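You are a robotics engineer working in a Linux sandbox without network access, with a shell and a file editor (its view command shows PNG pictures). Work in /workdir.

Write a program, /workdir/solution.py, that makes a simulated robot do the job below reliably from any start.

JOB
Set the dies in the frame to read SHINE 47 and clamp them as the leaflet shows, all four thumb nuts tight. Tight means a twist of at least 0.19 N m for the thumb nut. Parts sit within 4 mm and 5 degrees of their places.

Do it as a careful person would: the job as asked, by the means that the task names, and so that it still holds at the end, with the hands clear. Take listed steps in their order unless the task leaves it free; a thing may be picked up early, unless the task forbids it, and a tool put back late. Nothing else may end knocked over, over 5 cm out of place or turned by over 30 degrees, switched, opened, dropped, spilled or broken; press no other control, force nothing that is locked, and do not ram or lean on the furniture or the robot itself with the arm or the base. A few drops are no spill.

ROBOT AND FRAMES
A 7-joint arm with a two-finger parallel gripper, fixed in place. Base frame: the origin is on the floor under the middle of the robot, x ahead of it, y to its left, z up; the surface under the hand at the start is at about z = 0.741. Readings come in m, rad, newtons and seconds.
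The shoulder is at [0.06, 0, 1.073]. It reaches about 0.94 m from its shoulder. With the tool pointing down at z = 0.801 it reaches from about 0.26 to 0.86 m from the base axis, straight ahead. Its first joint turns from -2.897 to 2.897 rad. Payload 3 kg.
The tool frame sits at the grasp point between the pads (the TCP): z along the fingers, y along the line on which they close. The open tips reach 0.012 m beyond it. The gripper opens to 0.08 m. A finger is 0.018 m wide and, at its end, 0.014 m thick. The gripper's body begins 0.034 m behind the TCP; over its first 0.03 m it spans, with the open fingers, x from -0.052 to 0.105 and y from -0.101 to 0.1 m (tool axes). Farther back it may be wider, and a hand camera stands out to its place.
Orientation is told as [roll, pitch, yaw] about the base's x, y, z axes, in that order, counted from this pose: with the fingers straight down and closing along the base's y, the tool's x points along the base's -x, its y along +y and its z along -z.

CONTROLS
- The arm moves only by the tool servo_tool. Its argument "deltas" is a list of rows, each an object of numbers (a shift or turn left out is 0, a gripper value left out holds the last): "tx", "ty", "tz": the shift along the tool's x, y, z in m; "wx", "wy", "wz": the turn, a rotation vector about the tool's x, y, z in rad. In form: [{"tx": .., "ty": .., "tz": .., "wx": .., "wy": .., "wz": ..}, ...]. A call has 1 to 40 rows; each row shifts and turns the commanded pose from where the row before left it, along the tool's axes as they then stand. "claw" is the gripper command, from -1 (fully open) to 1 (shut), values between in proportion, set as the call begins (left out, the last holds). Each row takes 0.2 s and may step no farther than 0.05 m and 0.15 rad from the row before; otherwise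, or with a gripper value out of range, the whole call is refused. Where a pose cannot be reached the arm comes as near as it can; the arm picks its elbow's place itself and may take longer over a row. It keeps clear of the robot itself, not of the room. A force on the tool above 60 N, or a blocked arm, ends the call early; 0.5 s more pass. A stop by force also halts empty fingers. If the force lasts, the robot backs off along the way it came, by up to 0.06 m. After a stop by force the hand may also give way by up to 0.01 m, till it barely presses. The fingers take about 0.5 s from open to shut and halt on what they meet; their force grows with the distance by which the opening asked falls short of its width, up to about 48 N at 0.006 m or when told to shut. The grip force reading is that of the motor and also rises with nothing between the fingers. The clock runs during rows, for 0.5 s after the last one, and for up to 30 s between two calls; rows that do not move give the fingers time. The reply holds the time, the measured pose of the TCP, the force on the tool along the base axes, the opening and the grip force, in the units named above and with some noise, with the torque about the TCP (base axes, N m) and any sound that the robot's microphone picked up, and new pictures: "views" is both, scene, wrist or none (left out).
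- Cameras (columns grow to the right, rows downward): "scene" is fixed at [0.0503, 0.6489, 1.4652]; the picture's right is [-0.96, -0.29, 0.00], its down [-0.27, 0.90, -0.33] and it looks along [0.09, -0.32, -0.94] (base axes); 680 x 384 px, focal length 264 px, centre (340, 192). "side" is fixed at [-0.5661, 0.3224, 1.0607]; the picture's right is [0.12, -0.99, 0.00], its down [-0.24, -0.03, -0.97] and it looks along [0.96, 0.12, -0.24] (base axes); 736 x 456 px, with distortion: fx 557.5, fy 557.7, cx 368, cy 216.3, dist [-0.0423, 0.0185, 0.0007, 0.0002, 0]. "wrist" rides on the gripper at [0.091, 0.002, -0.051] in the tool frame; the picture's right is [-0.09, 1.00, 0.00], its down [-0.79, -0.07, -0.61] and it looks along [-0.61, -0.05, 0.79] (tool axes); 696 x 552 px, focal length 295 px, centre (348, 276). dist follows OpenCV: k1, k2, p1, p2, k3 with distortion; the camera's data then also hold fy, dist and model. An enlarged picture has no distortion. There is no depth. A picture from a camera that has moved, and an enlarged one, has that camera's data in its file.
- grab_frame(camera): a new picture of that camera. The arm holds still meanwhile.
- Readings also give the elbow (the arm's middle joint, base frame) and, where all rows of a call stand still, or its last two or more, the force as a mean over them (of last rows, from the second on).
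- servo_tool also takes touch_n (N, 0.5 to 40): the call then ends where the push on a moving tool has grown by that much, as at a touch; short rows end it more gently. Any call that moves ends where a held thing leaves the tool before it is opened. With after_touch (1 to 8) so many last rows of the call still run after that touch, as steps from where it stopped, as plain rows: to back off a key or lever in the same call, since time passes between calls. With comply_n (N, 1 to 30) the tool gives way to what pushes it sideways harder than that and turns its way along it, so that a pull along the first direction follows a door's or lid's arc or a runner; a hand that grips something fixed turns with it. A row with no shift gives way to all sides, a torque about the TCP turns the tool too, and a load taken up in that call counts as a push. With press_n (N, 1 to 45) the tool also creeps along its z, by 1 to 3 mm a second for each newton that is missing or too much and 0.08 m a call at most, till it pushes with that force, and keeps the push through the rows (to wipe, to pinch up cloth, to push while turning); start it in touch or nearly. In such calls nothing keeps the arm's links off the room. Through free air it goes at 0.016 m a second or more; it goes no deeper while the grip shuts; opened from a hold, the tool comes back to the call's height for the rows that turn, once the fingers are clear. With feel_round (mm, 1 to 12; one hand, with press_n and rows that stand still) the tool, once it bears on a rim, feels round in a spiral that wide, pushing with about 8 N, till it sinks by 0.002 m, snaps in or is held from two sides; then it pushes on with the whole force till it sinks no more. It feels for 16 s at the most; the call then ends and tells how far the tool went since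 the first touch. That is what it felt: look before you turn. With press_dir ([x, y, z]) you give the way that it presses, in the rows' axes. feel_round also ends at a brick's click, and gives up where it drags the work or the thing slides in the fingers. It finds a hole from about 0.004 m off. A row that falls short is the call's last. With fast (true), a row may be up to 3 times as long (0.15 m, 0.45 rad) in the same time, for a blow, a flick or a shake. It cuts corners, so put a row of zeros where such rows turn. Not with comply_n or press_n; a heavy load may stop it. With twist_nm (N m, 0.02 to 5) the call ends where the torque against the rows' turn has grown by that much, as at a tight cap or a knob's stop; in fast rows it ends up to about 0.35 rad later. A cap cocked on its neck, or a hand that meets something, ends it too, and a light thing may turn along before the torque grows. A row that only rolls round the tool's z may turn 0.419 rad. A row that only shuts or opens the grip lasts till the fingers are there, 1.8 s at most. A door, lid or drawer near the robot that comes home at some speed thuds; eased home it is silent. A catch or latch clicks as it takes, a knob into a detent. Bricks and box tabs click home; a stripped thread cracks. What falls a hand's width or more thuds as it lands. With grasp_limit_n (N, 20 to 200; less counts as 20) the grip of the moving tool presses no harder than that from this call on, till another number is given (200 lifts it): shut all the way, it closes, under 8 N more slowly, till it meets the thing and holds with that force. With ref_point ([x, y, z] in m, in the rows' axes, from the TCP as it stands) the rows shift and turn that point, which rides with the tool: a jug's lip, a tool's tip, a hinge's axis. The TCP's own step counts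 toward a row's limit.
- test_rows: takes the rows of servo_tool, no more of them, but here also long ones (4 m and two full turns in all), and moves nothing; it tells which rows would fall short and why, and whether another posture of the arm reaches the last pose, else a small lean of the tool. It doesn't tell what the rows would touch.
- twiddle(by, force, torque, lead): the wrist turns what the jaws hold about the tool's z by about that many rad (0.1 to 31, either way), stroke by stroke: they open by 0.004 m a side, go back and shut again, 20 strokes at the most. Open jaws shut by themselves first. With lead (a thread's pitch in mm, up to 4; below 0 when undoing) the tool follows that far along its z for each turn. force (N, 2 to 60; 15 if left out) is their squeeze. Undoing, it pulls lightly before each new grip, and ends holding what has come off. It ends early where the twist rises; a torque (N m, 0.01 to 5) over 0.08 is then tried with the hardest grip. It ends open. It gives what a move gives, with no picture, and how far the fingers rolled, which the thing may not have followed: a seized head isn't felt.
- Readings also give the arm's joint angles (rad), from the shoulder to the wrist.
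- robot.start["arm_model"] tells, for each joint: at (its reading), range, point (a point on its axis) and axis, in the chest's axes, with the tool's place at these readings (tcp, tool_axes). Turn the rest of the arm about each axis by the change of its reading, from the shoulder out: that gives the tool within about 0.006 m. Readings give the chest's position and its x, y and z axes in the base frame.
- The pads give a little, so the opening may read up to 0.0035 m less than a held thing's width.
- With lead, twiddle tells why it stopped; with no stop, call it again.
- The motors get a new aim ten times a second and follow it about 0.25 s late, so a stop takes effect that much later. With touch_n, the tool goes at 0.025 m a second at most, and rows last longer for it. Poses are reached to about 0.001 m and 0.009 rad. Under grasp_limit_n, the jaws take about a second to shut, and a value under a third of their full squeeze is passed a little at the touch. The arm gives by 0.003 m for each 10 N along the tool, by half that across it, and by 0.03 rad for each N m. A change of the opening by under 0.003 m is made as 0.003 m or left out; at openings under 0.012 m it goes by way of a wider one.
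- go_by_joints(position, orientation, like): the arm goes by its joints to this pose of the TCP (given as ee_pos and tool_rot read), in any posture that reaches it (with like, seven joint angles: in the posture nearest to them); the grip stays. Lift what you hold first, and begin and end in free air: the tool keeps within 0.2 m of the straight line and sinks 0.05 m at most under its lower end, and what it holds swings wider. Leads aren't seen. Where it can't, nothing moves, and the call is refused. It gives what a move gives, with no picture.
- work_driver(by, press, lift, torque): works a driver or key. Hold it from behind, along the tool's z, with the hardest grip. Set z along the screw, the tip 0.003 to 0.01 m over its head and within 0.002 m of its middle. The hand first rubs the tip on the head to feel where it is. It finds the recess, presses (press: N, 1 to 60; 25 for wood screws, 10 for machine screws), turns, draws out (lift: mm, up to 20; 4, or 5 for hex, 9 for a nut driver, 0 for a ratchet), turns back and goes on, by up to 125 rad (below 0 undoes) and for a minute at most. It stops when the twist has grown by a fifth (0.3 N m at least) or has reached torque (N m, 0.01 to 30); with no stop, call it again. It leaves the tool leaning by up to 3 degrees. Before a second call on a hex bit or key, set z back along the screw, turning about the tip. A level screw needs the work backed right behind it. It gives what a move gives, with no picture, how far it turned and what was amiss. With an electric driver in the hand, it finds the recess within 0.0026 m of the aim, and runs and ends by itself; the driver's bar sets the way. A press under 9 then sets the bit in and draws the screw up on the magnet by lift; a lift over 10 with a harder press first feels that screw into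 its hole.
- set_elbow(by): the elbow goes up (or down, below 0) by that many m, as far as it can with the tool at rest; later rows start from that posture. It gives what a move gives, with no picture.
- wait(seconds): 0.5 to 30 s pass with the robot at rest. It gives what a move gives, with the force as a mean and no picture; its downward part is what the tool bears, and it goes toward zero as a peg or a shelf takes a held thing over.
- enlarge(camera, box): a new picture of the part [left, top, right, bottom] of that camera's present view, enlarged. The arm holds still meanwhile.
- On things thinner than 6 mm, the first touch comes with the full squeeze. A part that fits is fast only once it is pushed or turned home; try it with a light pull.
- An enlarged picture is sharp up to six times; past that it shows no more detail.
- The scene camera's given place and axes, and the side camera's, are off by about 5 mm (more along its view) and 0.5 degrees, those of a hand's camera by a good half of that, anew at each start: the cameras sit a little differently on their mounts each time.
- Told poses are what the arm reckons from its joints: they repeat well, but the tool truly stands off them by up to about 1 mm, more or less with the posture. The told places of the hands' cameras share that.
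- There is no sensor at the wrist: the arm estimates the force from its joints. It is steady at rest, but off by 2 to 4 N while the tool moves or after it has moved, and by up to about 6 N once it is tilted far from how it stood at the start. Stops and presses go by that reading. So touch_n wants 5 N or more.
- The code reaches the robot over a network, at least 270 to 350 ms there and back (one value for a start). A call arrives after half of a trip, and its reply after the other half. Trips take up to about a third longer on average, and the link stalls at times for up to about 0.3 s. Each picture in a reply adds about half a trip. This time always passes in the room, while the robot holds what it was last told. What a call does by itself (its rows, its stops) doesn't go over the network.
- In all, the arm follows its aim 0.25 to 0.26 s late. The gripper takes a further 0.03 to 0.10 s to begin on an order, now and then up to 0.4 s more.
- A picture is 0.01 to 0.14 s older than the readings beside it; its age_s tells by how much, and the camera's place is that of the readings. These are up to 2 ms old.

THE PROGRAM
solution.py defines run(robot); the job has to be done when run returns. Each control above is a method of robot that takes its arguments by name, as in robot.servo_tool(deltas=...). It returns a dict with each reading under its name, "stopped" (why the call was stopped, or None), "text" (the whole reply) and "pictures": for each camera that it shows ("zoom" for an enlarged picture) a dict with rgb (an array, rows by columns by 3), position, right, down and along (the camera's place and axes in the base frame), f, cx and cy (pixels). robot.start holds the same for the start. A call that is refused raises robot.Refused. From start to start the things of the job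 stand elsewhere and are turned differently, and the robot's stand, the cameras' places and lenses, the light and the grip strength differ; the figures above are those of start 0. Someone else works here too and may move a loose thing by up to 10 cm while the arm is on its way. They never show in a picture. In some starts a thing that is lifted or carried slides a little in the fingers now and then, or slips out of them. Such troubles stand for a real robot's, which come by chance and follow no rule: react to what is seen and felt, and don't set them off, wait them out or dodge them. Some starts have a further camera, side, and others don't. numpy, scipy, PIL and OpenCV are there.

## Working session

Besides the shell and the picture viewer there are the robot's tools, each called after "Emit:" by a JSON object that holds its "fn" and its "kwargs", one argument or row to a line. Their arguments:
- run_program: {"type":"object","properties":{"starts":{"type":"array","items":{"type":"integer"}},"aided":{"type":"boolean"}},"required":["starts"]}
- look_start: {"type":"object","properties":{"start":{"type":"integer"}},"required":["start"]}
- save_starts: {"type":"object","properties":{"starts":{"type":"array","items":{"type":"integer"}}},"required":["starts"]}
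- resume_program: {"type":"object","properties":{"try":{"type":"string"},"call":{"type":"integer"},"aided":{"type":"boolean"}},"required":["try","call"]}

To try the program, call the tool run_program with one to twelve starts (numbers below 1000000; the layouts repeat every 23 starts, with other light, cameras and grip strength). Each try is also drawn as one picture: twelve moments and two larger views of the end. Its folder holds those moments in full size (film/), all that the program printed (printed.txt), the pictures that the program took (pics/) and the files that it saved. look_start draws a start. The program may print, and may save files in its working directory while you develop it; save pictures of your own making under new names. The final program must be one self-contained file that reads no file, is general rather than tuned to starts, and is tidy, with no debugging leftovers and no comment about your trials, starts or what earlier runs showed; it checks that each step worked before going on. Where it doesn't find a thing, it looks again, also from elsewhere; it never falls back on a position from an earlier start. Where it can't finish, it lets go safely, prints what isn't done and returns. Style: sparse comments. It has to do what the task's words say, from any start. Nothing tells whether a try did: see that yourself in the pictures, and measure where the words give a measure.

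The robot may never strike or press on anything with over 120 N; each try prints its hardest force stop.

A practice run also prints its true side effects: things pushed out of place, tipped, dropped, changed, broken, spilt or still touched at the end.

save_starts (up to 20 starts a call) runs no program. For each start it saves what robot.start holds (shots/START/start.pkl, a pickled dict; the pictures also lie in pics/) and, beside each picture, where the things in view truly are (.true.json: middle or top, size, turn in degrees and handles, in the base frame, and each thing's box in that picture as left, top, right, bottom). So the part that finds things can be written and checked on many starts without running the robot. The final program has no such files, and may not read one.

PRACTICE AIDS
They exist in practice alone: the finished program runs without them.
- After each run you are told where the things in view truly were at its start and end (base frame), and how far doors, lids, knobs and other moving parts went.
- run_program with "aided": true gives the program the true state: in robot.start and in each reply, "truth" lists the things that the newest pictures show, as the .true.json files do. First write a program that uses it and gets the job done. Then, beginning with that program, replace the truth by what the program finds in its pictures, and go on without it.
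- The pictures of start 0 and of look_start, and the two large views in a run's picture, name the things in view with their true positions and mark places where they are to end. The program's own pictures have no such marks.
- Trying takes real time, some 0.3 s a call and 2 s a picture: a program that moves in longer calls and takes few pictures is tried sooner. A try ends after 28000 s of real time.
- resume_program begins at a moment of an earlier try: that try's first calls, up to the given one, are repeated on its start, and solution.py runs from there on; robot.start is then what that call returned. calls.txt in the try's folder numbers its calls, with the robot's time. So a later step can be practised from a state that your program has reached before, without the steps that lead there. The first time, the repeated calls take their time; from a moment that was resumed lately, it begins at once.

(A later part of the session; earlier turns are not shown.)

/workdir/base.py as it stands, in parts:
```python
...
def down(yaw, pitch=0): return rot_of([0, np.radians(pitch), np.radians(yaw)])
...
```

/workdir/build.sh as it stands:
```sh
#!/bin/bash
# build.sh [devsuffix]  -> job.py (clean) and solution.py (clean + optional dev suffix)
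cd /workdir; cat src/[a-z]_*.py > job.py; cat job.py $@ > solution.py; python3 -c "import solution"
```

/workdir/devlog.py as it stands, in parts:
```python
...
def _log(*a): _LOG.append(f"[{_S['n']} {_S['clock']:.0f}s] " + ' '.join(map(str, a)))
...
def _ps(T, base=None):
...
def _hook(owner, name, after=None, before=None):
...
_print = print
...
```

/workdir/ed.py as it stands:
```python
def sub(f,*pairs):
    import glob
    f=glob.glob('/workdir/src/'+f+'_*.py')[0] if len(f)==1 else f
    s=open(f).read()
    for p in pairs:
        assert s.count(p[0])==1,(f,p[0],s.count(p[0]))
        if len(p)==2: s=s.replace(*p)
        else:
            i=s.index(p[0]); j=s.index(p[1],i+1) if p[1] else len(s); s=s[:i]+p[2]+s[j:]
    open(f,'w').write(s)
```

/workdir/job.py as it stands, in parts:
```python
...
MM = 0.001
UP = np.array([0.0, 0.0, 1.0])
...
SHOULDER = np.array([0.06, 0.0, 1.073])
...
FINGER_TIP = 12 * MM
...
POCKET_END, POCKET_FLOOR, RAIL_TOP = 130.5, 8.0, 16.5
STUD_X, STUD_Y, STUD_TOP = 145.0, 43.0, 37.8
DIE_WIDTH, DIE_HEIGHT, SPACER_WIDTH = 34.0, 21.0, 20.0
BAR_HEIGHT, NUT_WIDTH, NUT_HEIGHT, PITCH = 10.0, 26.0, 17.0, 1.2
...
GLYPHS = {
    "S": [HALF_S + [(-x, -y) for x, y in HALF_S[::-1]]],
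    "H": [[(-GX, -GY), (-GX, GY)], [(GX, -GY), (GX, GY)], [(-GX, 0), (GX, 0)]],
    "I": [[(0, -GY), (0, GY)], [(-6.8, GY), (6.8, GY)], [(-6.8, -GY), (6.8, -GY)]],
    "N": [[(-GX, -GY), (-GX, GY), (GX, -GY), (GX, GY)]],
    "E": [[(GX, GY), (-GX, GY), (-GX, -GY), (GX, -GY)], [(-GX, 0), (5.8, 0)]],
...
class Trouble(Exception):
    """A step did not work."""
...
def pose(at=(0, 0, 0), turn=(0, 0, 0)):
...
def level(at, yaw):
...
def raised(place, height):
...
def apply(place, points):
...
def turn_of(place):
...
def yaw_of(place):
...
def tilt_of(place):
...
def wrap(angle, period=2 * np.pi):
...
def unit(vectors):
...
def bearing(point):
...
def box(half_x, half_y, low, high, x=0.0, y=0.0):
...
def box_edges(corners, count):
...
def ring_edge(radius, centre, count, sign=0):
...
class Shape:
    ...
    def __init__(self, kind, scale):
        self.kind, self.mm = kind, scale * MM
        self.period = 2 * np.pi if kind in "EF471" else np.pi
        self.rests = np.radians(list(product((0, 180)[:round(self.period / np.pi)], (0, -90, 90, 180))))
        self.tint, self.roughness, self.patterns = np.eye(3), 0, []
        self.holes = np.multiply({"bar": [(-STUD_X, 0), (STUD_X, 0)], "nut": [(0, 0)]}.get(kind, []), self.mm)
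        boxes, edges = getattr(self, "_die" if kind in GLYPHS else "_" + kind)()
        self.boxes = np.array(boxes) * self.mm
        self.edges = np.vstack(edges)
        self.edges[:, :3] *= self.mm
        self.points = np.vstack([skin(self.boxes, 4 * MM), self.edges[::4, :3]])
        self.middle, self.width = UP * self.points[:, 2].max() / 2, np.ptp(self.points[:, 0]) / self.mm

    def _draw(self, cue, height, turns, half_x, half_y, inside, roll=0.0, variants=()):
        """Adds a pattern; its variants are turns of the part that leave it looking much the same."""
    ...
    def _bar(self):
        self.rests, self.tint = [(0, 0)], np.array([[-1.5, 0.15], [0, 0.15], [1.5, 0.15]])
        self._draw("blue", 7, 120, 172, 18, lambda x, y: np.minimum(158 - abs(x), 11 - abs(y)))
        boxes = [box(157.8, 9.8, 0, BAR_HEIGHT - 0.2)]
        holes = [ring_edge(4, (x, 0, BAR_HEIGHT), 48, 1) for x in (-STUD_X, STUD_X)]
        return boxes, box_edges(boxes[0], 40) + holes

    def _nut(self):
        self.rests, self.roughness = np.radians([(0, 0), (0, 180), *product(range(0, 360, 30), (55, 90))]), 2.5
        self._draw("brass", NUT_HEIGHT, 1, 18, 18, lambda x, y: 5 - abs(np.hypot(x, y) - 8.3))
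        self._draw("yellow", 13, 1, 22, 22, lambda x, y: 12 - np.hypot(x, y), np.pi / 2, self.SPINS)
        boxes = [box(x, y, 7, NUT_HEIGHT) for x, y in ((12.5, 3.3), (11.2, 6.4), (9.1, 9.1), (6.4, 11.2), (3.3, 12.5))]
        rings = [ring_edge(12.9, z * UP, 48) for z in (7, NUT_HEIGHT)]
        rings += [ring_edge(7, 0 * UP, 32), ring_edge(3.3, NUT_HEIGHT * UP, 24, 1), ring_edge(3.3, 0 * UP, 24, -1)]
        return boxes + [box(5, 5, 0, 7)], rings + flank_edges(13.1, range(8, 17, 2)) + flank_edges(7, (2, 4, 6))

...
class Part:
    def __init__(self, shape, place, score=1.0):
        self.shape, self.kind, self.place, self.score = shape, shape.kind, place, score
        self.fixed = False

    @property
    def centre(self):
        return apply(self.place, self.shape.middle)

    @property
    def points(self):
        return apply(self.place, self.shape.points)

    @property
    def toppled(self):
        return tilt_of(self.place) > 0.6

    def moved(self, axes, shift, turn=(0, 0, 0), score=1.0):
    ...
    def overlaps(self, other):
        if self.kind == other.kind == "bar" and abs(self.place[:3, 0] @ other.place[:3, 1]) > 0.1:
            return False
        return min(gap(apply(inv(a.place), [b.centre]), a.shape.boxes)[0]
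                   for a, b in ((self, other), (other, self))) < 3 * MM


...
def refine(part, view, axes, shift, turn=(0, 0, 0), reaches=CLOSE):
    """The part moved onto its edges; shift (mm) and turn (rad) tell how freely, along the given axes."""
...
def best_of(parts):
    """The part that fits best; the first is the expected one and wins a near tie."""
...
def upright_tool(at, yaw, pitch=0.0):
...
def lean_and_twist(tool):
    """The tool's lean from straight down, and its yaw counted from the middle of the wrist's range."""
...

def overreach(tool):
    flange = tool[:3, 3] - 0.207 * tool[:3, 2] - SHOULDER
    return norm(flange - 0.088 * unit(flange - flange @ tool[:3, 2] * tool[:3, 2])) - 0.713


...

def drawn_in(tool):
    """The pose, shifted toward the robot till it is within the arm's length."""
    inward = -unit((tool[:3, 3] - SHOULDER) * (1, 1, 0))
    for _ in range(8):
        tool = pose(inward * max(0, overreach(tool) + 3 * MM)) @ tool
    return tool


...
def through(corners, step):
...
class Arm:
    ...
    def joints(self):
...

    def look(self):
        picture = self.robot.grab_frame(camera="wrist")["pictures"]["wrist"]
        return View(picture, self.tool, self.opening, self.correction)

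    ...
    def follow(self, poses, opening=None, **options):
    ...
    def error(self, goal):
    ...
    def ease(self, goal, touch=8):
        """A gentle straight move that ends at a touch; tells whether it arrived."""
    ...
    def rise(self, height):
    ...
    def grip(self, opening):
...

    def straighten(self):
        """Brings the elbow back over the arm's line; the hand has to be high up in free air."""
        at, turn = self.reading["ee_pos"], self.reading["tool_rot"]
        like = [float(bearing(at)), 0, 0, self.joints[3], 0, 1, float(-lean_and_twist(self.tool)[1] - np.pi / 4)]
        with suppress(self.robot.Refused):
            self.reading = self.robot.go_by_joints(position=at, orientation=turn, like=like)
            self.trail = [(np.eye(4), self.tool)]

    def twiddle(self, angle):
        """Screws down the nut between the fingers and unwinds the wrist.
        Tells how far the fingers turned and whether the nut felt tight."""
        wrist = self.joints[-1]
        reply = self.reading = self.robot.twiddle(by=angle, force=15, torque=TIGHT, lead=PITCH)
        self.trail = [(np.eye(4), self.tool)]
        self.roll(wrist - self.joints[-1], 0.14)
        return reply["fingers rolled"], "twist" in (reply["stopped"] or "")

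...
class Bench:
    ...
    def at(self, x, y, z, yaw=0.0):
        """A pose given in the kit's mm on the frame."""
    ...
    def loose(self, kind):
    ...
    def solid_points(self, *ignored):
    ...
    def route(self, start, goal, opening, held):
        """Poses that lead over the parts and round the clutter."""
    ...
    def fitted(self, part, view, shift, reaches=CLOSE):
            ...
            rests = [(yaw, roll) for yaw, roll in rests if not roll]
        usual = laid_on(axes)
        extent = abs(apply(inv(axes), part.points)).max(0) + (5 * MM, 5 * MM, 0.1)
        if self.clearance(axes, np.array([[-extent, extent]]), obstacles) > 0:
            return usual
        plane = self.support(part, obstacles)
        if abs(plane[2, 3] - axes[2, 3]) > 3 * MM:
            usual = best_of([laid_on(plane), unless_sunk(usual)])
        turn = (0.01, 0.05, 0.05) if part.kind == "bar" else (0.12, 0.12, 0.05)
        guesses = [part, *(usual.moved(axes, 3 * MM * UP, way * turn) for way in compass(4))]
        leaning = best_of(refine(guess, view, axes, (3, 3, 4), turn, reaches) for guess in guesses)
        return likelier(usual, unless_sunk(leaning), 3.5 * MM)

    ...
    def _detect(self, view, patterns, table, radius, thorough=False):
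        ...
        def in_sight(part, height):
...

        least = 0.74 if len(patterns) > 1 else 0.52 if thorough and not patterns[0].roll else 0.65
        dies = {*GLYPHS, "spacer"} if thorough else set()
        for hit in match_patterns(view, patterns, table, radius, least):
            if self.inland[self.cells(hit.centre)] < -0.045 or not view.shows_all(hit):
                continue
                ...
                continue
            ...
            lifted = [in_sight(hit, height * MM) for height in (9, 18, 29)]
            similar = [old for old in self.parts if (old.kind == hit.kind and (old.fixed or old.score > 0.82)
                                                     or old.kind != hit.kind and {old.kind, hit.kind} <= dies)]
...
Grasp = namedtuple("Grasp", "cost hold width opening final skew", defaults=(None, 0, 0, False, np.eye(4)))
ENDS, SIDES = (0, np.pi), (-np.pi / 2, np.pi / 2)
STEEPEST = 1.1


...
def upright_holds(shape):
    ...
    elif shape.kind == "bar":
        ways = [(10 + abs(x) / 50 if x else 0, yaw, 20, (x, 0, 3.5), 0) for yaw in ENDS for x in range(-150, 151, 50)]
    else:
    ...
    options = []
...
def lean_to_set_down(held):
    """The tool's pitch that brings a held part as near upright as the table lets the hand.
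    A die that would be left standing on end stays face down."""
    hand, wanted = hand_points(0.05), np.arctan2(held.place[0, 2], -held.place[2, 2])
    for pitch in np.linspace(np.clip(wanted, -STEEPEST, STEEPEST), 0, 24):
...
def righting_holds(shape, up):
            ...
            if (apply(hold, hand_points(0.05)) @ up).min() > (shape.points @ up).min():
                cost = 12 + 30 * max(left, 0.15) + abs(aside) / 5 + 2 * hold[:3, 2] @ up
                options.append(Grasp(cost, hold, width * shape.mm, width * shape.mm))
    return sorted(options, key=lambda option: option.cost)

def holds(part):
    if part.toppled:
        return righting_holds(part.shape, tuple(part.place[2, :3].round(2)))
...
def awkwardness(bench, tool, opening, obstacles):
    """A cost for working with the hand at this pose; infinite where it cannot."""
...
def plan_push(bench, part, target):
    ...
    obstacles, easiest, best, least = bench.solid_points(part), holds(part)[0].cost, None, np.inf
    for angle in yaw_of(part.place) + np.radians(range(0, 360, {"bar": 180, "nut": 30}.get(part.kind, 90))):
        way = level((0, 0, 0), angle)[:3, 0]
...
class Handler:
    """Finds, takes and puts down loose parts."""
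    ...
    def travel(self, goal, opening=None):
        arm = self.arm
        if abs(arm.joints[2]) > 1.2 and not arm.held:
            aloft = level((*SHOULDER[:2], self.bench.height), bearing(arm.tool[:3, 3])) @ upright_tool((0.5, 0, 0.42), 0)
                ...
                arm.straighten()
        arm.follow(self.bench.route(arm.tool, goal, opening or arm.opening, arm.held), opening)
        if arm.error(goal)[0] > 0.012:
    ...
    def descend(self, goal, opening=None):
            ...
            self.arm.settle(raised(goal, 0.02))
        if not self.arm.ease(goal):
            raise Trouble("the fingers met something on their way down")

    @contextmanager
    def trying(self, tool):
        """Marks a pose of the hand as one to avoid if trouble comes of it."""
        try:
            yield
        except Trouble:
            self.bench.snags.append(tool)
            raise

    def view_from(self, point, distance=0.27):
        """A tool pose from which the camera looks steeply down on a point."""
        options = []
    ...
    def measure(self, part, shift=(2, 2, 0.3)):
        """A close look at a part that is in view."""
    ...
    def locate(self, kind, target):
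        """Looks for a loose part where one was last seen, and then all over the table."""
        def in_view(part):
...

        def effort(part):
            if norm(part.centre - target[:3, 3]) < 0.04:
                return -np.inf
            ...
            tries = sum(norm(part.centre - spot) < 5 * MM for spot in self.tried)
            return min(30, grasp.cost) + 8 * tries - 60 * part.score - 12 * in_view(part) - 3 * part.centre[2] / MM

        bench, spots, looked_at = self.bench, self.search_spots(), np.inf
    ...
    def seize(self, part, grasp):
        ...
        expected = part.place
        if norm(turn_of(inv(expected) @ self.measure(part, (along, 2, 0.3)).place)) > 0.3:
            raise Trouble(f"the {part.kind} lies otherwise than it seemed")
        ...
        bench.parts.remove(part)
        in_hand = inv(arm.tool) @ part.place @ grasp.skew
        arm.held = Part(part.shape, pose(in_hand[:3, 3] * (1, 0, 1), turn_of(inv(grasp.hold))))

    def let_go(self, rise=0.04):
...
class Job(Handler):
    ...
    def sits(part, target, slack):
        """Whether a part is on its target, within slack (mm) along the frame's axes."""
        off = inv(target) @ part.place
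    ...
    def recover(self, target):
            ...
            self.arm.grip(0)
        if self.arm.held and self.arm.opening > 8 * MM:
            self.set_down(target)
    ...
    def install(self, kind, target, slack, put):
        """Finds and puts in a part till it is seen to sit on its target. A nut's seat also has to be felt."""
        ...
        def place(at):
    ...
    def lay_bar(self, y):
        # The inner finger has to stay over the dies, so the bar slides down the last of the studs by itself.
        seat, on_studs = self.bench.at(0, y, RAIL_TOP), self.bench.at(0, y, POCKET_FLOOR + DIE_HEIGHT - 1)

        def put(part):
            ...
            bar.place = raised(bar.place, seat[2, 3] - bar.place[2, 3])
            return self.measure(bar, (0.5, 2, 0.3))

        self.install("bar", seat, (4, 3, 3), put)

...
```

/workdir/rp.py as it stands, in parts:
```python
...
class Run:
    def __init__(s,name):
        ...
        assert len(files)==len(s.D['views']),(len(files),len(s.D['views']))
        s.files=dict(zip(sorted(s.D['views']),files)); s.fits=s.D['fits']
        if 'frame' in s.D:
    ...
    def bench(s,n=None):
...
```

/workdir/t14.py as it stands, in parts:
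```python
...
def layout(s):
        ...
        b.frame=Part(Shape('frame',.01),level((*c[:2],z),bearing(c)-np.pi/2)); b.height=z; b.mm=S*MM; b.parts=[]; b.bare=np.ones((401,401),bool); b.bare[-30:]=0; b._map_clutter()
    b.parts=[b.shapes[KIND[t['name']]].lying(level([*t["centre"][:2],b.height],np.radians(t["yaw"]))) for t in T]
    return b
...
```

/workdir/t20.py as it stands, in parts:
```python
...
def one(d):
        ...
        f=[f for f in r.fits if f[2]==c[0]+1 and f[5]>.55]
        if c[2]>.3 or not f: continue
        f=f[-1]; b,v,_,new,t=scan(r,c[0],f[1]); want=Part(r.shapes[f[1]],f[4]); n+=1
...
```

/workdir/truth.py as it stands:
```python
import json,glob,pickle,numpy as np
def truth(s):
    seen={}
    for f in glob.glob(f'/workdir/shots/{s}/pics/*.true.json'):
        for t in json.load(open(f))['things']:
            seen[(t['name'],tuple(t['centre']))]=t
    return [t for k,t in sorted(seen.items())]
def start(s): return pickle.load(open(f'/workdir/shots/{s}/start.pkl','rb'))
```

View /workdir/v/a.png

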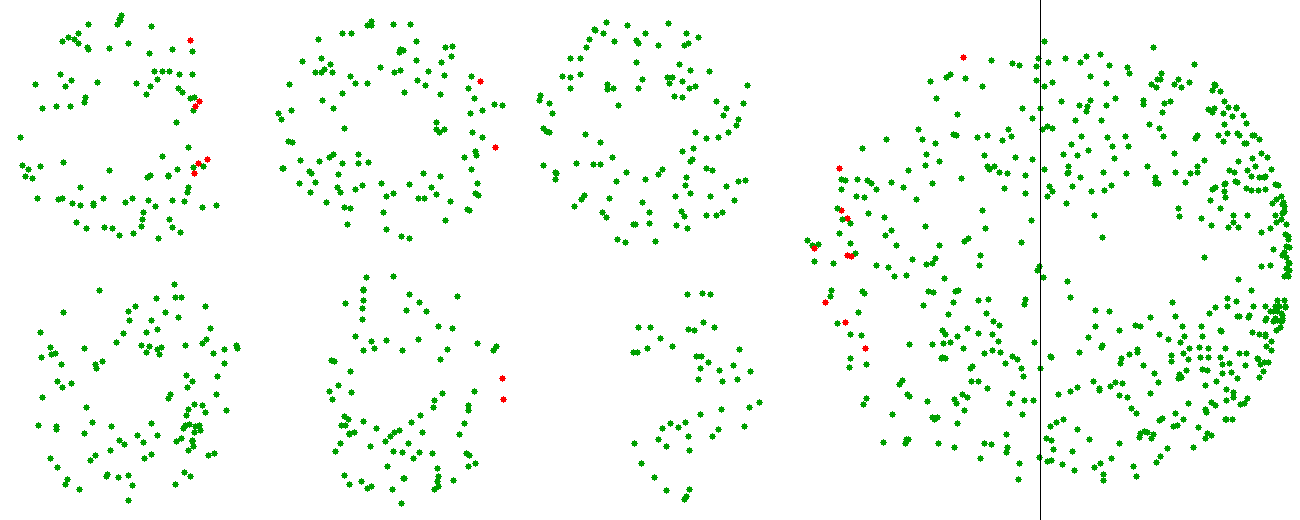

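```bash
cd /workdir && cat > e.py <<'E'
from ed import sub
sub('a',
('''{"bar": [(-STUD_X, 0), (STUD_X, 0)], "nut"''','''{"bar": [(0, -STUD_X), (0, STUD_X)], "nut"'''),
('''        self.rests, self.tint = [(0, 0)], np''','''    def _nut''','''        self.rests, self.tint = self.rests[:3], np.array([[-1.5, 0.15], [0, 0.15], [1.5, 0.15]])
        self._draw("blue", 7, 120, 18, 172, lambda x, y: np.minimum(11 - abs(x), 158 - abs(y)))
        self._draw("blue", 15, 120, 14, 172, lambda x, y: np.minimum(6.5 - abs(x), 158 - abs(y)), np.pi / 2)
        boxes = [box(9.8, 157.8, 0, BAR_HEIGHT - 0.2)]
        holes = [ring_edge(4, (0, y, BAR_HEIGHT), 48, 1) for y in (-STUD_X, STUD_X)]
        return boxes, box_edges(boxes[0], 40) + holes

'''),
('''abs(self.place[:3, 0] @ other.place[:3, 1]) > 0.1:''','''abs(wrap(yaw_of(self.place) - yaw_of(other.place), np.pi)) > 0.1:'''))
sub('c',
('''def overreach(tool):''','''def drawn_in''','''def wrist_of(tool):
    """The middle of the wrist, from the shoulder."""
    flange = tool[:3, 3] - 0.207 * tool[:3, 2] - SHOULDER
    return flange - 0.088 * unit(flange - flange @ tool[:3, 2] * tool[:3, 2])


def overreach(tool):
    return norm(wrist_of(tool)) - 0.713


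def backbend(tool):
    """The sine of the angle by which the hand is bent back from the forearm."""
    x, y, z = wrist = wrist_of(tool)
    dip = np.arccos(min(1, (norm(wrist) ** 2 + 0.0476) / (0.7856 * norm(wrist)))) + 0.212 - np.arcsin(z / norm(wrist))
    return tool[:3, 2] @ (np.sin(dip) * unit(np.array([x, y, 0])) + np.cos(dip) * UP)


def reachable(tool, slack=0.0):
    near = norm((apply(tool, [0 * UP, -0.207 * UP]) - SHOULDER)[:, :2], axis=1).min()
    return (overreach(tool) < slack and near > 0.24 - slack and backbend(tool) < 0.5 + 20 * slack
            and abs(lean_and_twist(tool)[1]) < 2.62 + 20 * slack)


'''),
('''    def look(self):''','''    @property
    def contorted(self):
        return abs(self.joints[2]) > 1.2 or abs(self.joints[4]) > 1.7

    def look(self):'''),
('''    def straighten(self):''','''    def twiddle''','''    def straighten(self, at):
        """Goes to a point with elbow and wrist in the arm's line; the hand has to be high up in free air."""
        heading = float(bearing(at))
        with suppress(self.robot.Refused):
            self.reading = self.robot.go_by_joints(position=at.tolist(), orientation=[0, 0, heading],
                                                   like=[heading, 0, 0, 2, 0, 1, 0])
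            self.trail = [(np.eye(4), self.tool)]

'''))
sub('d',
('''turn = (0.01, 0.05, 0.05) if''','''turn = (0.05, 0.01, 0.05) if'''),
('''        dies = {*GLYPHS, "spacer"} if thorough else set()
''','''        dies = {*GLYPHS, "spacer"} if thorough else set()
        may_be_stacked = thorough and patterns[0] is self.shapes["bar"].patterns[0]
'''),
('''            similar = [old''','''            rails =''','''            known = [old for old in self.parts if old.kind == hit.kind
                     and (old.fixed or old.score > 0.82 and not may_be_stacked)]
            known += [old for old in self.parts if old.kind != hit.kind and {old.kind, hit.kind} <= dies]
            if any(old.overlaps(part) for old, part in product(known, [hit, *lifted])):
                continue
            itself = [old for old in self.loose(hit.kind) if old.overlaps(hit) and not may_be_stacked]
            guesses, obstacles = [hit], self.solid_points(*itself)
'''))
sub('e',
('''        ways = [(10 + abs(x) / 50 if x else 0, yaw, 20, (x, 0, 3.5), 0) for yaw in ENDS for x in range(-150, 151, 50)]''',
'''        ways = [(10 + abs(y) / 50 if y else 0, yaw, 20, (0, y, 3.5), 0) for yaw, y in product(SIDES, ALONG_BAR)]'''),
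('''STEEPEST = 1.1
''','''ALONG_BAR = range(-150, 151, 50)
STEEPEST = 1.1
'''),
('''    A die that would be left standing on end stays face down."""
''','''    A die that would be left standing on end stays face down, and a bar stays on its edge."""
    if abs(held.place[1, 2]) > 0.7:
        return 0.0
'''),
('''def holds(part):
''','''def edgewise_holds(shape, side):
    """Ways to hold a bar that stands on its edge."""
    middle, width = pose(shape.middle, (0, side * np.pi / 2, 0)), BAR_HEIGHT * shape.mm
    return [Grasp(10 + abs(y) / 50, middle @ upright_tool((0, y * shape.mm, FINGER_TIP), yaw), width, width)
            for y, yaw in product(sorted(ALONG_BAR, key=abs), SIDES)]


def holds(part):
    if part.toppled and part.kind == "bar":
        return edgewise_holds(part.shape, np.sign(part.place[2, 0]))
'''),
('''                cost = 12 + 30 * max(left, 0.15) + abs(aside) / 5 + 2 * hold[:3, 2] @ up
''','''                cost = 12 + 30 * max(left, 0.15) + abs(aside) / 5 + abs(spot[1]) / 50 + 2 * hold[:3, 2] @ up
'''),
('''np.radians(range(0, 360, {"bar"''','''np.radians(range(-90, 270, {"bar"'''))
sub('g',
('''        if abs(arm.joints[2]) > 1.2 and not arm.held:''','''        arm.follow(self.bench.route(arm.tool, goal''',
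'''        if arm.contorted and not arm.held:
            ground = level((*SHOULDER[:2], self.bench.height), bearing(arm.tool[:3, 3]))
            aloft = ground @ upright_tool((0.5, 0, 0.42), 0)
            arm.follow(self.bench.route(arm.tool, aloft, arm.opening, None))
            if arm.error(aloft)[0] < 0.08:
                arm.straighten(aloft[:3, 3])
'''),
('''            return min(30, grasp.cost) + 8 * tries - 60 * part.score - 12 * in_view(part) - 3 * part.centre[2] / MM
''','''            beyond = kind == "bar" and any(abs(off_frame(bar)) < abs(off_frame(part)) for bar in bench.loose(kind))
            return (min(30, grasp.cost) + 8 * tries + 7 * beyond - 60 * min(part.score, 0.8) - 12 * in_view(part)
                    - 3 * part.centre[2] / MM)
'''),
('''        def effort(part):
''','''        def off_frame(part):
            return apply(inv(bench.frame.place), part.centre)[1]

        def effort(part):
'''),
('''self.measure(part, (along, 2, 0.3))''','''self.measure(part, (2, along, 0.3))'''),
('''        in_hand = inv(arm.tool) @ part.place @ grasp.skew
        arm.held = Part(part.shape, pose(in_hand[:3, 3] * (1, 0, 1), turn_of(inv(grasp.hold))))
''','''        off = inv(arm.tool) @ part.place @ grasp.skew - inv(grasp.hold)
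        arm.held = Part(part.shape, pose(off[:3, 3] * (1, 0, 1)) @ inv(grasp.hold))
'''),
('''            arm.ease(goal)
        self.let_go()
''','''            arm.ease(goal)
        part = self.let_go(rise=0)
        if part.kind == "bar" and part.toppled:
            self.tip_over()
        arm.rise(0.04)

    def tip_over(self):
        """Lays flat, away from the frame, the bar that stands on its edge between the fingers."""
        tool = self.arm.tool
        away = tool[:3, 1] * np.sign(tool[:3, 1] @ (tool[:3, 3] - self.bench.frame.centre))
        self.arm.grip(0.03)
        arc = [pose((aside * away + up * UP) * MM) @ tool for aside, up in ((0, 0), (9.5, 3), (16, 7.5), (28, 7.5))]
        self.arm.follow(through(arc, 3 * MM), touch_n=8)
'''),
('''within slack (mm) along the frame's axes''','''within slack (mm) along the target's axes'''),
('''self.arm.opening > 8 * MM''','''self.arm.opening > 5 * MM'''),
('''        seat, on_studs = self.bench.at(0, y, RAIL_TOP), self.bench.at(0, y, POCKET_FLOOR + DIE_HEIGHT - 1)''',
'''        seat, on_studs = (self.bench.at(0, y, z, np.pi / 2) for z in (RAIL_TOP, POCKET_FLOOR + DIE_HEIGHT - 1))'''),
('''self.measure(bar, (0.5, 2, 0.3))''','''self.measure(bar, (2, 0.5, 0.3))'''),
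('''self.install("bar", seat, (4, 3, 3), put)''','''self.install("bar", seat, (3, 4, 3), put)'''))
sub('/workdir/rp.py',("        s.files=dict(zip(","""        if int(name[:3])<=33 and 'frame' in s.D:
            Q=lambda k,T:T@level(0*UP,np.pi/2) if k=='bar' else T; D=s.D; W=lambda l:[(k,Q(k,T),x) for k,T,x in l]
            D['parts0']=W(D['parts0']); D['scans']=[(*c[:3],W(c[3])) for c in D['scans']]; D['screens']={n:W(l) for n,l in D.get('screens',{}).items()}
            D['fits']=[(t,k,n,Q(k,a),Q(k,b),q) for t,k,n,a,b,q in D['fits']]
        s.files=dict(zip("""))
sub('/workdir/t14.py',('np.radians(t["yaw"])','np.radians(t["yaw"]+90*("bar" in t["name"]))'))
E
python3 e.py && ./build.sh devlog.py inject.py; timeout 500 python3 t18.py bar 032_start14:291:1 032_start14:345:1 032_start3:292:1 032_start3:362:2 031_start21:314:2 031_start21:422:1
```

```text
032_start14 291 2s bar [ 34.4 -98.    9.4] yaw 89.5 tilt 0.0 q0.81
032_start14 345 2s bar [ 28.3 -98.7   9.5] yaw 86.2 tilt 0.0 q0.92
032_start3 292 3s bar [-84.8 -95.7  -0.5] yaw 81.2 tilt 0.0 q0.90 | bar [ 59.1 -86.4   9.6] yaw 88.7 tilt 90.0 q0.80
032_start3 362 3s bar [ 60.5 -54.7  10. ] yaw 90.1 tilt 90.0 q0.95
032_start3 364 2s 
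031_start21 314 4s bar [-12.6 -80.3   9. ] yaw 89.2 tilt 0.0 q0.83
031_start21 316 4s bar [-12.1 -80.1   9.4] yaw 89.2 tilt 0.0 q0.83
031_start21 422 3s bar [ -1.1 -42.5  16.1] yaw 90.0 tilt 0.0 q0.94
```

```bash
cd /workdir && timeout 200 python3 t14.py 0; sed -i 's/        if c\[2\]>.3 or not f: continue/        if c[2]>.3 or not f or os.environ.get("K",f[-1][1])!=f[-1][1]: continue/; 1i import os' t20.py; K=bar OMP_NUM_THREADS=1 timeout 360 python3 t20.py '029*' '028*' '032_start[179]' 032_start19
cat > inj_bar.py <<'E'

# ======== bars only, dropped repeatedly (dev only) ========
STEPS=[s for s in STEPS if 'bar' in s[0]]; Job.ATTEMPTS=24
_lower = Handler.lower; _I = dict(rng=np.random.default_rng(5), n={})
def _lower_faulty(h, target, height):
    arm = h.arm; key = tuple(np.round(target[:2, 3] / .03)); _I['n'][key] = n = _I['n'].get(key, 0) + 1
    if n > 3: return _lower(h, target, height)
    rng = np.random.default_rng(int(abs(arm.tool[0, 3]) * 1e4))
    def travel(goal):
        del h.travel
        y = apply(inv(h.bench.frame.place), goal[:3, 3])[1]
        goal = pose(h.bench.frame.place[:3, :3] @ (rng.uniform(-.05, .05), rng.uniform(-.064, -.05) - y if n < 3 else rng.uniform(-.045, .03) - y, 0)) @ goal @ level(0 * UP, rng.uniform(-.06, .06))
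        arm.follow(h.bench.route(arm.tool, goal, arm.opening, arm.held))
        _log('INJECT drop bar', _ps(arm.tool @ arm.held.place))
        arm.grip(arm.opening + .008); arm.rise(.02); arm.grip(0)
        raise Trouble('injected slip')
    h.travel = travel
    return _lower(h, target, height)
Handler.lower = _lower_faulty
_hook(Handler, 'tip_over', lambda *a: _log('TIP OVER'))
E
./build.sh devlog.py inj_bar.py
```

```text
1 E:27(r0.881)
9 ba:inf(r0.536) S:24(r0.862)
10 I:24(r0.869)
13 ba:22(r0.484)
16 H:24(r0.835)
19 H:50(r0.824) nu:46(r0.840) nu:30(r0.828)
22 E:24(r0.882)
0 0
028_start12 2 
028_start13 6 
028_start16 3 
028_start17 5 
029_start32 4 
029_start34 2 
029_start35 2 
029_start40 3 
029_start41 2 
029_start42 2 
029_start43 3 
029_start44 2 
032_start1 5 
032_start19 4 
032_start7 5 
032_start9 6 
```

Emit:
{"fn": "run_program", "kwargs": {
  "starts": [3,14,8],
  "aided": true
}}

```text
start 3: the program ran to its end; ended at 1078 s after 393 calls; force stops 0; side effects: none; picture: runs/034_start3/film.png
truly, at the start (base frame, m): letter s die middle [0.126, 0.528, 0.753], turned 160.0 degrees; letter h die middle [0.402, 0.611, 0.753], turned -39.0 degrees; letter i die middle [0.236, 0.586, 0.753], turned 134.0 degrees; letter n die middle [0.336, 0.749, 0.753], turned 97.0 degrees; letter e die middle [0.537, 0.182, 0.753], turned 130.0 degrees; die spacer middle [0.516, 0.039, 0.753], turned 122.0 degrees; figure four die middle [0.755, 0.183, 0.753], turned -73.0 degrees; figure seven die middle [0.642, 0.173, 0.753], turned -34.0 degrees; clamp bar middle [0.392, 0.179, 0.747], turned 117.0 degrees; clamp bar middle [0.319, 0.398, 0.747], turned -61.0 degrees; thumb nut middle [0.426, 0.523, 0.751], turned -34.0 degrees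; thumb nut middle [0.632, 0.356, 0.751], turned -77.0 degrees; thumb nut middle [0.498, 0.519, 0.751], turned 15.0 degrees; thumb nut middle [0.469, 0.481, 0.751], turned -35.0 degrees; letter f die middle [0.124, 0.683, 0.753], turned -49.0 degrees
truly, at the end (base frame, m): 
[45] bar: no way to grip or free the bar; trying again
[60] bar: injected slip; trying again
[70] bar: the bar is not where it was expected; trying again
[107] bar: injected slip; trying again
[139] bar: the bar is not where it was expected; trying again
[165] bar: injected slip; trying again
[212] bar: injected slip; trying again
[230] bar: injected slip; trying again
[248] bar: injected slip; trying again
[267] bar: the bar is not where it was expected; trying again

start 14: the program ran to its end; ended at 1145 s after 441 calls; force stops 0; side effects: none; picture: runs/034_start14/film.png
truly, at the start (base frame, m): letter s die middle [0.594, 0.048, 0.751], turned 34.0 degrees; letter h die middle [0.821, 0.119, 0.751], turned 31.0 degrees; letter i die middle [0.856, 0.329, 0.751], turned 144.0 degrees; letter n die middle [0.347, 0.704, 0.751], turned 164.0 degrees; letter e die middle [0.664, 0.164, 0.751], turned -147.0 degrees; die spacer middle [0.277, 0.422, 0.751], turned 49.0 degrees; figure four die middle [0.407, 0.582, 0.751], turned -62.0 degrees; figure seven die middle [0.437, 0.679, 0.751], turned -110.0 degrees; clamp bar middle [0.456, 0.241, 0.745], turned -47.0 degrees; clamp bar middle [0.503, 0.267, 0.745], turned -50.0 degrees; thumb nut middle [0.689, 0.243, 0.749], turned 147.0 degrees; thumb nut middle [0.727, 0.299, 0.749], turned -114.0 degrees; thumb nut middle [0.754, 0.205, 0.749], turned 59.0 degrees; thumb nut middle [0.619, 0.464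, 0.749], turned -12.0 degrees; figure one die middle [0.755, 0.06, 0.751], turned -65.0 degrees
truly, at the end (base frame, m): 
[61] bar: injected slip; trying again
[71] bar: the bar is not where it was expected; trying again
[99] bar: injected slip; trying again
[128] bar: injected slip; trying again
[174] bar: injected slip; trying again
[203] bar: injected slip; trying again
[221] bar: injected slip; trying again
[438] Stopped: no success with the bar. Not done: laying the front bar

start 8: the program ran to its end; ended at 861 s after 403 calls; force stops 1, the hardest at 60 N; side effects: none; picture: runs/034_start8/film.png
truly, at the start (base frame, m): letter s die middle [0.22, 0.744, 0.753], turned 18.0 degrees; letter h die middle [-0.012, 0.624, 0.753], turned 21.0 degrees; letter i die middle [-0.036, 0.824, 0.753], turned 9.0 degrees; letter n die middle [0.346, 0.377, 0.753], turned -55.0 degrees; letter e die middle [0.588, 0.441, 0.753], turned 17.0 degrees; die spacer middle [0.121, 0.807, 0.753], turned -38.0 degrees; figure four die middle [0.414, 0.486, 0.753], turned 24.0 degrees; figure seven die middle [0.417, 0.316, 0.753], turned -15.0 degrees; clamp bar middle [0.156, 0.395, 0.748], turned 137.0 degrees; clamp bar middle [0.16, 0.484, 0.748], turned -41.0 degrees; thumb nut middle [0.302, 0.682, 0.751], turned -119.0 degrees; thumb nut middle [0.258, 0.629, 0.751], turned -60.0 degrees; thumb nut middle [0.537, 0.579, 0.751], turned 34.0 degrees; thumb nut middle [0.364, 0.536, 0.751], turned 154.0 degrees; figure one die middle [0.466, 0.235, 0.753], turned -91.0 degrees
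truly, at the end (base frame, m): letter s die middle [0.22, 0.744, 0.753], turned 18.0 degrees; letter h die middle [-0.013, 0.624, 0.753], turned 18.0 degrees; letter i die middle [-0.036, 0.824, 0.753], turned 9.0 degrees; letter n die middle [0.347, 0.375, 0.753], turned -51.0 degrees; letter e die middle [0.588, 0.441, 0.753], turned 17.0 degrees; die spacer middle [0.121, 0.807, 0.753], turned -38.0 degrees; figure four die middle [0.414, 0.486, 0.753], turned 24.0 degrees; figure seven die middle [0.417, 0.316, 0.753], turned -15.0 degrees; clamp bar middle [0.193, 0.587, 0.76], turned 133.0 degrees; clamp bar middle [0.247, 0.596, 0.763], turned -39.0 degrees; thumb nut middle [0.302, 0.682, 0.751], turned -119.0 degrees; thumb nut middle [0.258, 0.629, 0.751], turned -60.0 degrees; thumb nut middle [0.537, 0.579, 0.751], turned 34.0 degrees; thumb nut middle [0.364, 0.536, 0.751], turned 154.0 degrees; leaflet middle [0.399, 0.829, 0.869], turned -38.0 degrees
[53] bar: injected slip; trying again
[71] bar: injected slip; trying again
[89] bar: injected slip; trying again
[124] bar: injected slip; trying again
[153] bar: injected slip; trying again
[183] bar: injected slip; trying again
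[330] bar: the fingers met something on their way down; trying again
[363] bar: the fingers met something on their way down; trying again
[400] Stopped: no success with the bar. Not done: laying the front bar
```

```bash
cd /workdir && cat > lb.sh <<'E'
B () { sed -n "/$2/,\$p" runs/$1/log.txt | grep -v -e joints -e 'injected slip' -e seized | sed -E 's/ d \[[^]]*\]//; s/\| [0-9.>]* \[[^]]*\]\[[^]]*\]//; s/ [0-9]+s\]/]/; s/measure/m/; s/final False r [0-9.]*//; s/final True r [0-9.]*/F/' | tr -s ' ' | uniq | cut -c1-${4:-110} | head -$3; echo; }
E
. ./lb.sh; B 034_start3 INJECT 42; B 034_start14 '^.21[0-9].*INJECT' 26; B 034_start8 '^.18[0-9].*INJECT' 26; grep -B3 -e '60 N' -e 'above' runs/034_start8/log.txt | cut -c1-200 | head
```

```text
[57] INJECT drop bar [ 38.2 -58.1 52.1] yaw 88.1 tilt 0.2
[65] scan + bar[-84.6 -95.1 -0.7]t0q0.89 bar[ 38.7 -83.1 -0.4]t0q0.88 - bar[-87.8 -91. -9. ]t0q0.96 bar[ 38.4 
[68] m bar [ 39. -82.8 0. ] yaw 83.1 tilt 0.0 q 0.82 
[68] grasp bar cost 13.1 [ 0. -146.9 15.4] yaw 90.0 tilt 0.0
[70] m bar [ 39. -83. -0.2] yaw 83.0 tilt 0.0 q 0.50 
[70] >> bar: the bar is not where it was expected; trying again
[75] m bar [ 38.9 -82.9 0.1] yaw 83.1 tilt 0.0 q 0.83 
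[75] grasp bar cost 13.5 [ 0. -49. 15.4] yaw 90.0 tilt 0.0
[77] m bar [ 38.9 -83.4 -0.6] yaw 83.1 tilt 0.0 q 0.94 
[83] set down [ 38.8 -83.7 -0.4] yaw 83.2 tilt 0.3
[86] m bar [-84.2 -94.6 -0.1] yaw 81.2 tilt 0.0 q 0.82
[86] grasp bar cost 13.0 [ 0. 146.9 15.4] yaw 90.0 tilt 0.0
[88] m bar [-84.3 -95.2 0.4] yaw 81.2 tilt 0.0 q 1.00 
[92] ease True [-0.5 0.3 0.7] [2.7, -0.2, -1.7]
[94] set down [ -89.3 -116.8 -0.5] yaw 81.4 tilt 0.2
[97] m bar [ -89.1 -116.6 -0.2] yaw 81.3 tilt 0.0 q 0.83
[97] grasp bar cost 0.0 F [ 0. 0. 15.4] yaw 90.0 tilt 0.0
[99] m bar [ -89.6 -116.5 -0.7] yaw 81.3 tilt 0.0 q 0.83
[104] INJECT drop bar [ 39.8 -56.2 51.8] yaw 91.3 tilt 0.2
[112] scan + bar[ 37.8 -90.4 -0.1]t0q0.81 bar[ 41.6 -64.5 7.2]t2q0.85 - bar[ 38.8 -83.7 -0.4]t0q1.00 bar[ 39.5
[115] m bar [ 41.8 -65.7 6.4] yaw 90.0 tilt 12.4 q 0.88 
[115] grasp bar cost 23.9 [ 0. -145.4 16.5] yaw 90.0 tilt 7.4
[117] m bar [ 41.9 -65.7 6.4] yaw 90.1 tilt 12.5 q 0.72 
[123] set down [ 41.9 -65.3 6.3] yaw 89.8 tilt 12.4
[126] m bar [ 40.7 -66.5 6.2] yaw 89.7 tilt 13.8 q 0.90 TAKEN
[126] grasp bar cost 20.2 [ 0. -146.9 15.4] yaw 90.0 tilt 0.0
[128] m bar [ 40.7 -66.3 5.4] yaw 89.8 tilt 12.9 q 0.69 
[130] ease True [ 0.6 -0.3 -1.3] [3.1, -1.1, 1.2]
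[134] set down [ 40.7 -65.1 5.2] yaw 89.6 tilt 12.8
[137] m bar [ 38.7 -90.3 0.4] yaw 83.6 tilt 0.0 q 0.86 
[137] grasp bar cost 15.7 [ 0. -146.9 15.4] yaw 90.0 tilt 0.0
[139] m bar [ 38.6 -90.7 0.6] yaw 83.6 tilt 0.0 q 0.52 
[139] m bar [ 38.6 -90.7 0.5] yaw 83.6 tilt 0.0 q 0.48 
[139] >> bar: the bar is not where it was expected; trying again
[144] m bar [ 38.4 -90.3 -0.1] yaw 83.6 tilt 0.0 q 0.86 
[144] grasp bar cost 17.2 [ 0. -146.9 15.4] yaw -90.0 tilt 0.0
[146] m bar [ 38.4 -90.8 -0.2] yaw 83.6 tilt 0.0 q 1.00 
[150] ease True [-1.3 -0.7 0.3] [1.0, 0.0, 0.0]
[152] set down [ 35.2 -113.9 -1.1] yaw 83.6 tilt 0.5
[154] scan + bar[ 41.7 -66.6 -0.1]t0q0.85 - bar[ 40.7 -65.1 5.2]t13q1.00
[155] m bar [ 34.6 -113.6 -0. ] yaw 83.8 tilt 0.0 q 0.83
[155] grasp bar cost 0.1 F [ 0. 0. 15.4] yaw 90.0 tilt 0.0

[218] INJECT drop bar [-37.2 -41. 52.6] yaw 92.5 tilt 0.1
[226] scan + bar[-40.5 -28.2 13.4]t2q0.94 - bar[-37.5 -40.9 72.4]t0q1.00
[229] m bar [-40.3 -28. 14. ] yaw 90.1 tilt 2.0 q 1.00 
[229] grasp bar cost 11.7 [ 0. 51.2 15.6] yaw 90.0 tilt 0.0
[231] m bar [-40.1 -28.5 13.4] yaw 90.1 tilt 2.0 q 1.00 
[236] servo_tool {'touch_n': 8} -> stopped in row 2: the force on the tool changed by as much a [0.4459, 0.419
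[236] ease False [-0.3 -0. -7.7] [1.1, -1.1, 2.3]
[238] set down [-40.1 -28.5 13.4] yaw 90.1 tilt 2.0
[241] m bar [-40.2 -27.8 13.9] yaw 90.1 tilt 2.0 q 1.00 
[241] grasp bar cost 11.9 [ 0. 51.2 15.6] yaw 90.0 tilt 0.0
[243] m bar [-40. -28.5 13.4] yaw 90.0 tilt 2.0 q 1.00 
[248] servo_tool {'touch_n': 8} -> stopped in row 2: the force on the tool changed by as much a [0.446, 0.4207
[248] ease False [-0.3 0.1 -8.2] [1.2, -1.0, 1.4]
[250] set down [-40. -27.7 13.5] yaw 90.3 tilt 1.8
[253] m bar [-40.1 -27.6 13.8] yaw 90.1 tilt 2.0 q 1.00 
[253] grasp bar cost 12.0 [ 0. 51.2 15.6] yaw 90.0 tilt 0.0
[255] m bar [-40. -27.8 13.3] yaw 90.0 tilt 2.0 q 1.00 
[260] servo_tool {'touch_n': 8} -> stopped in row 2: the force on the tool changed by as much a [0.4466, 0.420
[260] ease False [-0.3 0.3 -7.2] [0.1, -2.0, 1.0]
[262] set down [-40. -27.7 13.3] yaw 90.0 tilt 2.2
[265] m bar [-39.9 -27.4 13.9] yaw 89.8 tilt 2.0 q 1.00 
[265] grasp bar cost 11.9 [ 0. 51.2 15.6] yaw 90.0 tilt 0.0
[267] m bar [-39.8 -27.5 13.4] yaw 89.8 tilt 2.0 q 1.00 
[271] servo_tool {'touch_n': 8} -> stopped in row 3: the force on the tool changed by as much a [0.4466, 0.421
[271] ease False [-0.2 0.1 -8. ] [-0.2, -0.3, 1.9]
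[273] set down [-39.7 -27.4 13.4] yaw 89.9 tilt 1.9

[180] INJECT drop bar [-31. 4.5 50.2] yaw 88.7 tilt 0.3
[188] scan + bar[-31.8 4.4 11.9]t2q0.91 - bar[-30.9 4.2 69.9]t0q1.00
[191] m bar [-32. 4.4 12.3] yaw 88.6 tilt 2.0 q 1.00 
[191] grasp bar cost 13.0 [ 0. 139.2 15.2] yaw 90.0 tilt 0.0
[193] m bar [-31.8 4.2 12.4] yaw 88.6 tilt 2.0 q 1.00 
[198] servo_tool {'touch_n': 8} -> stopped in row 3: the force on the tool changed by as much a [0.0945, 0.679
[198] ease False [-0.5 -0.1 -5.7] [-0.4, -0.2, 1.4]
[200] set down [-32.1 3.9 11. ] yaw 88.3 tilt 2.2
[203] m bar [-31.5 4. 12.2] yaw 88.1 tilt 2.0 q 1.00 
[203] grasp bar cost 13.0 [ 0. 139.2 15.2] yaw 90.0 tilt 0.0
[205] m bar [-31.3 3.9 12.6] yaw 88.1 tilt 2.0 q 1.00 
[209] servo_tool {'touch_n': 8} -> stopped in row 3: the force on the tool changed by as much a [0.0959, 0.679
[209] ease False [-0.3 -0.5 -6. ] [-1.4, 0.2, 2.0]
[211] set down [-31.3 4.3 11.2] yaw 88.1 tilt 2.0
[214] m bar [-31.8 3.7 12.1] yaw 87.9 tilt 2.0 q 1.00 
[214] grasp bar cost 13.0 [ 0. 139.2 15.2] yaw 90.0 tilt 0.0
[216] m bar [-31.6 3.7 12.4] yaw 87.9 tilt 2.0 q 1.00 
[220] servo_tool {'touch_n': 8} -> stopped in row 3: the force on the tool changed by as much a [0.0959, 0.680
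[220] ease False [-0.4 -0.2 -6.9] [-0.8, -1.0, 0.8]
[222] set down [-31.7 4.5 12. ] yaw 87.8 tilt 1.8
[225] m bar [-31.8 4.4 12.2] yaw 87.7 tilt 2.0 q 1.00 
[225] grasp bar cost 13.0 [ 0. 139.2 15.2] yaw 90.0 tilt 0.0
[227] m bar [-31.6 4.1 12.8] yaw 87.6 tilt 2.0 q 1.00 
[231] servo_tool {'touch_n': 8} -> stopped in row 3: the force on the tool changed by as much a [0.0963, 0.680
[231] ease False [-0.6 -0.2 -6. ] [-2.0, -0.6, 2.4]
[233] set down [-32. 4.3 11.2] yaw 87.4 tilt 2.0
```

```bash
cd /workdir && grep servo_tool runs/034_start8/log.txt | grep -v -e joints -e 'changed by as much' | cut -c1-220; . ./lb.sh; B 034_start8 '^.32[0-9]' 30 130; grep -c 'TIP OVER' runs/034*/log.txt
```

```text
[331 704s] servo_tool {'claw': 0.15} -> stopped in row 1: the force on the tool passed its limit at  [0.1959, 0.5888, 0.778] [-0.3, -0.2, 1.4] w 0.0328  
[320] servo_tool {'touch_n': 8} -> stopped in row 3: the force on the tool changed by as much a [0.0967, 0.6849, 0.7742] [-1.4, 1.
[320] ease False [-0.5 -0.2 -5.4] [-1.4, 1.0, 1.4]
[322] set down [-34.5 3.4 11.1] yaw 85.6 tilt 2.0
[325] m bar [-34.6 2.7 12.3] yaw 85.2 tilt 2.0 q 1.00 
[325] grasp bar cost 7.0 F [ 0. 0. 15.2] yaw 90.0 tilt 0.0
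[327] m bar [-34.8 3.2 12.2] yaw 85.2 tilt 4.1 q 0.96 
[330] servo_tool {'touch_n': 8} -> stopped in row 7: the force on the tool changed by as much a [0.1959, 0.5891, 0.7775] [-0.6, -0
[330] ease False [-1.3 -1.1 -6.8] [-0.6, -0.5, 1.9]
[330] >> bar: the fingers met something on their way down; trying again
[331] servo_tool {'claw': 0.15} -> stopped in row 1: the force on the tool passed its limit at [0.1959, 0.5888, 0.778] [-0.3, -0.2
[335] m bar [-34.7 2.9 12.2] yaw 85.2 tilt 2.0 q 1.00 
[335] grasp bar cost 13.0 [ 0. 139.2 15.2] yaw 90.0 tilt 0.0
[337] m bar [-34.5 2.9 12.2] yaw 85.2 tilt 2.0 q 1.00 
[341] servo_tool {'touch_n': 8} -> stopped in row 3: the force on the tool changed by as much a [0.0974, 0.686, 0.7743] [-1.3, -0.
[341] ease False [-0.6 -0.4 -6.8] [-1.3, -0.7, 0.8]
[343] set down [-34.8 3.4 12. ] yaw 85.1 tilt 1.4
[346] m bar [-34.9 3.2 12.3] yaw 85.0 tilt 2.0 q 1.00 
[346] grasp bar cost 13.0 [ 0. 139.2 15.2] yaw 90.0 tilt 0.0
[348] m bar [-34.8 2.8 12.5] yaw 85.0 tilt 2.0 q 1.00 
[352] servo_tool {'touch_n': 8} -> stopped in row 3: the force on the tool changed by as much a [0.0974, 0.6864, 0.774] [-0.6, 0.0
[352] ease False [-0.8 -0.3 -5.7] [-0.6, 0.0, 0.6]
[354] set down [-35.4 2.7 11.1] yaw 84.7 tilt 1.9
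[357] m bar [-35.4 2.5 12.4] yaw 84.2 tilt 2.0 q 1.00 
[357] grasp bar cost 12.4 F [ 0. 0. 15.2] yaw 90.0 tilt 0.0
[359] m bar [-35.3 2.3 12.6] yaw 84.2 tilt 2.0 q 0.98 
[363] servo_tool {'touch_n': 8} -> stopped in row 6: the force on the tool changed by as much a [0.1963, 0.5897, 0.7791] [-0.3, -2
[363] ease False [-1. -1.4 -8.1] [-0.3, -2.7, 2.3]
[363] >> bar: the fingers met something on their way down; trying again
[368] m bar [-35.2 2.4 12.4] yaw 84.2 tilt 2.0 q 1.00 
[368] grasp bar cost 13.0 [ 0. 139.2 15.2] yaw 90.0 tilt 0.0

runs/034_start14/log.txt:0
runs/034_start3/log.txt:0
runs/034_start8/log.txt:0
```

```bash
cd /workdir && cat > x6.py <<'E'

def _try(job):
    arm,b=job.arm,job.bench; target=b.at(0,43,28,np.pi/2)
    for y in (50,100,150):
        p=job.locate('bar',target)
        gs=[g for g in holds(p) if abs(abs(g.hold[1,3])-y*b.mm)<.002 and g.hold[2,2]<-.999]
        g=min(gs,key=lambda g:awkwardness(b,p.place@g.hold,.033,b.solid_points(p))+5*((inv(g.hold)[0,3])<0))._replace(opening=.033)
        job.seize(p,g); t0=arm.tool; arm.rise(.04)
        for k in range(2):
            part=Part(p.shape,arm.tool@arm.held.place); v=arm.look()
            s=best_of(refine(Part(p.shape,arm.tool@pose((0,0,.006),(0,a,0))@pose((0,0,-.006))@arm.held.place),v,arm.tool,(1,.3,2),(0,.02,0)) for a in np.arange(-20,21)*.01)
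            _print(y,'tilt',np.degrees(tilt_of(s.place)).round(1),'q',round(s.score,2),'low',((s.points[:,2].min()-b.height)*1e3).round(1),arm.reading['wrist_force'],arm.reading['finger_force'])
            t=arm.tool; arm.follow(through([t,raised(t,.03),t],.025)); arm.robot.wait(seconds=5)
        arm.ease(t0); job.let_go()
STEPS=[('x',_try)]
E
./build.sh devlog.py x6.py
```

```text
(no output)
```

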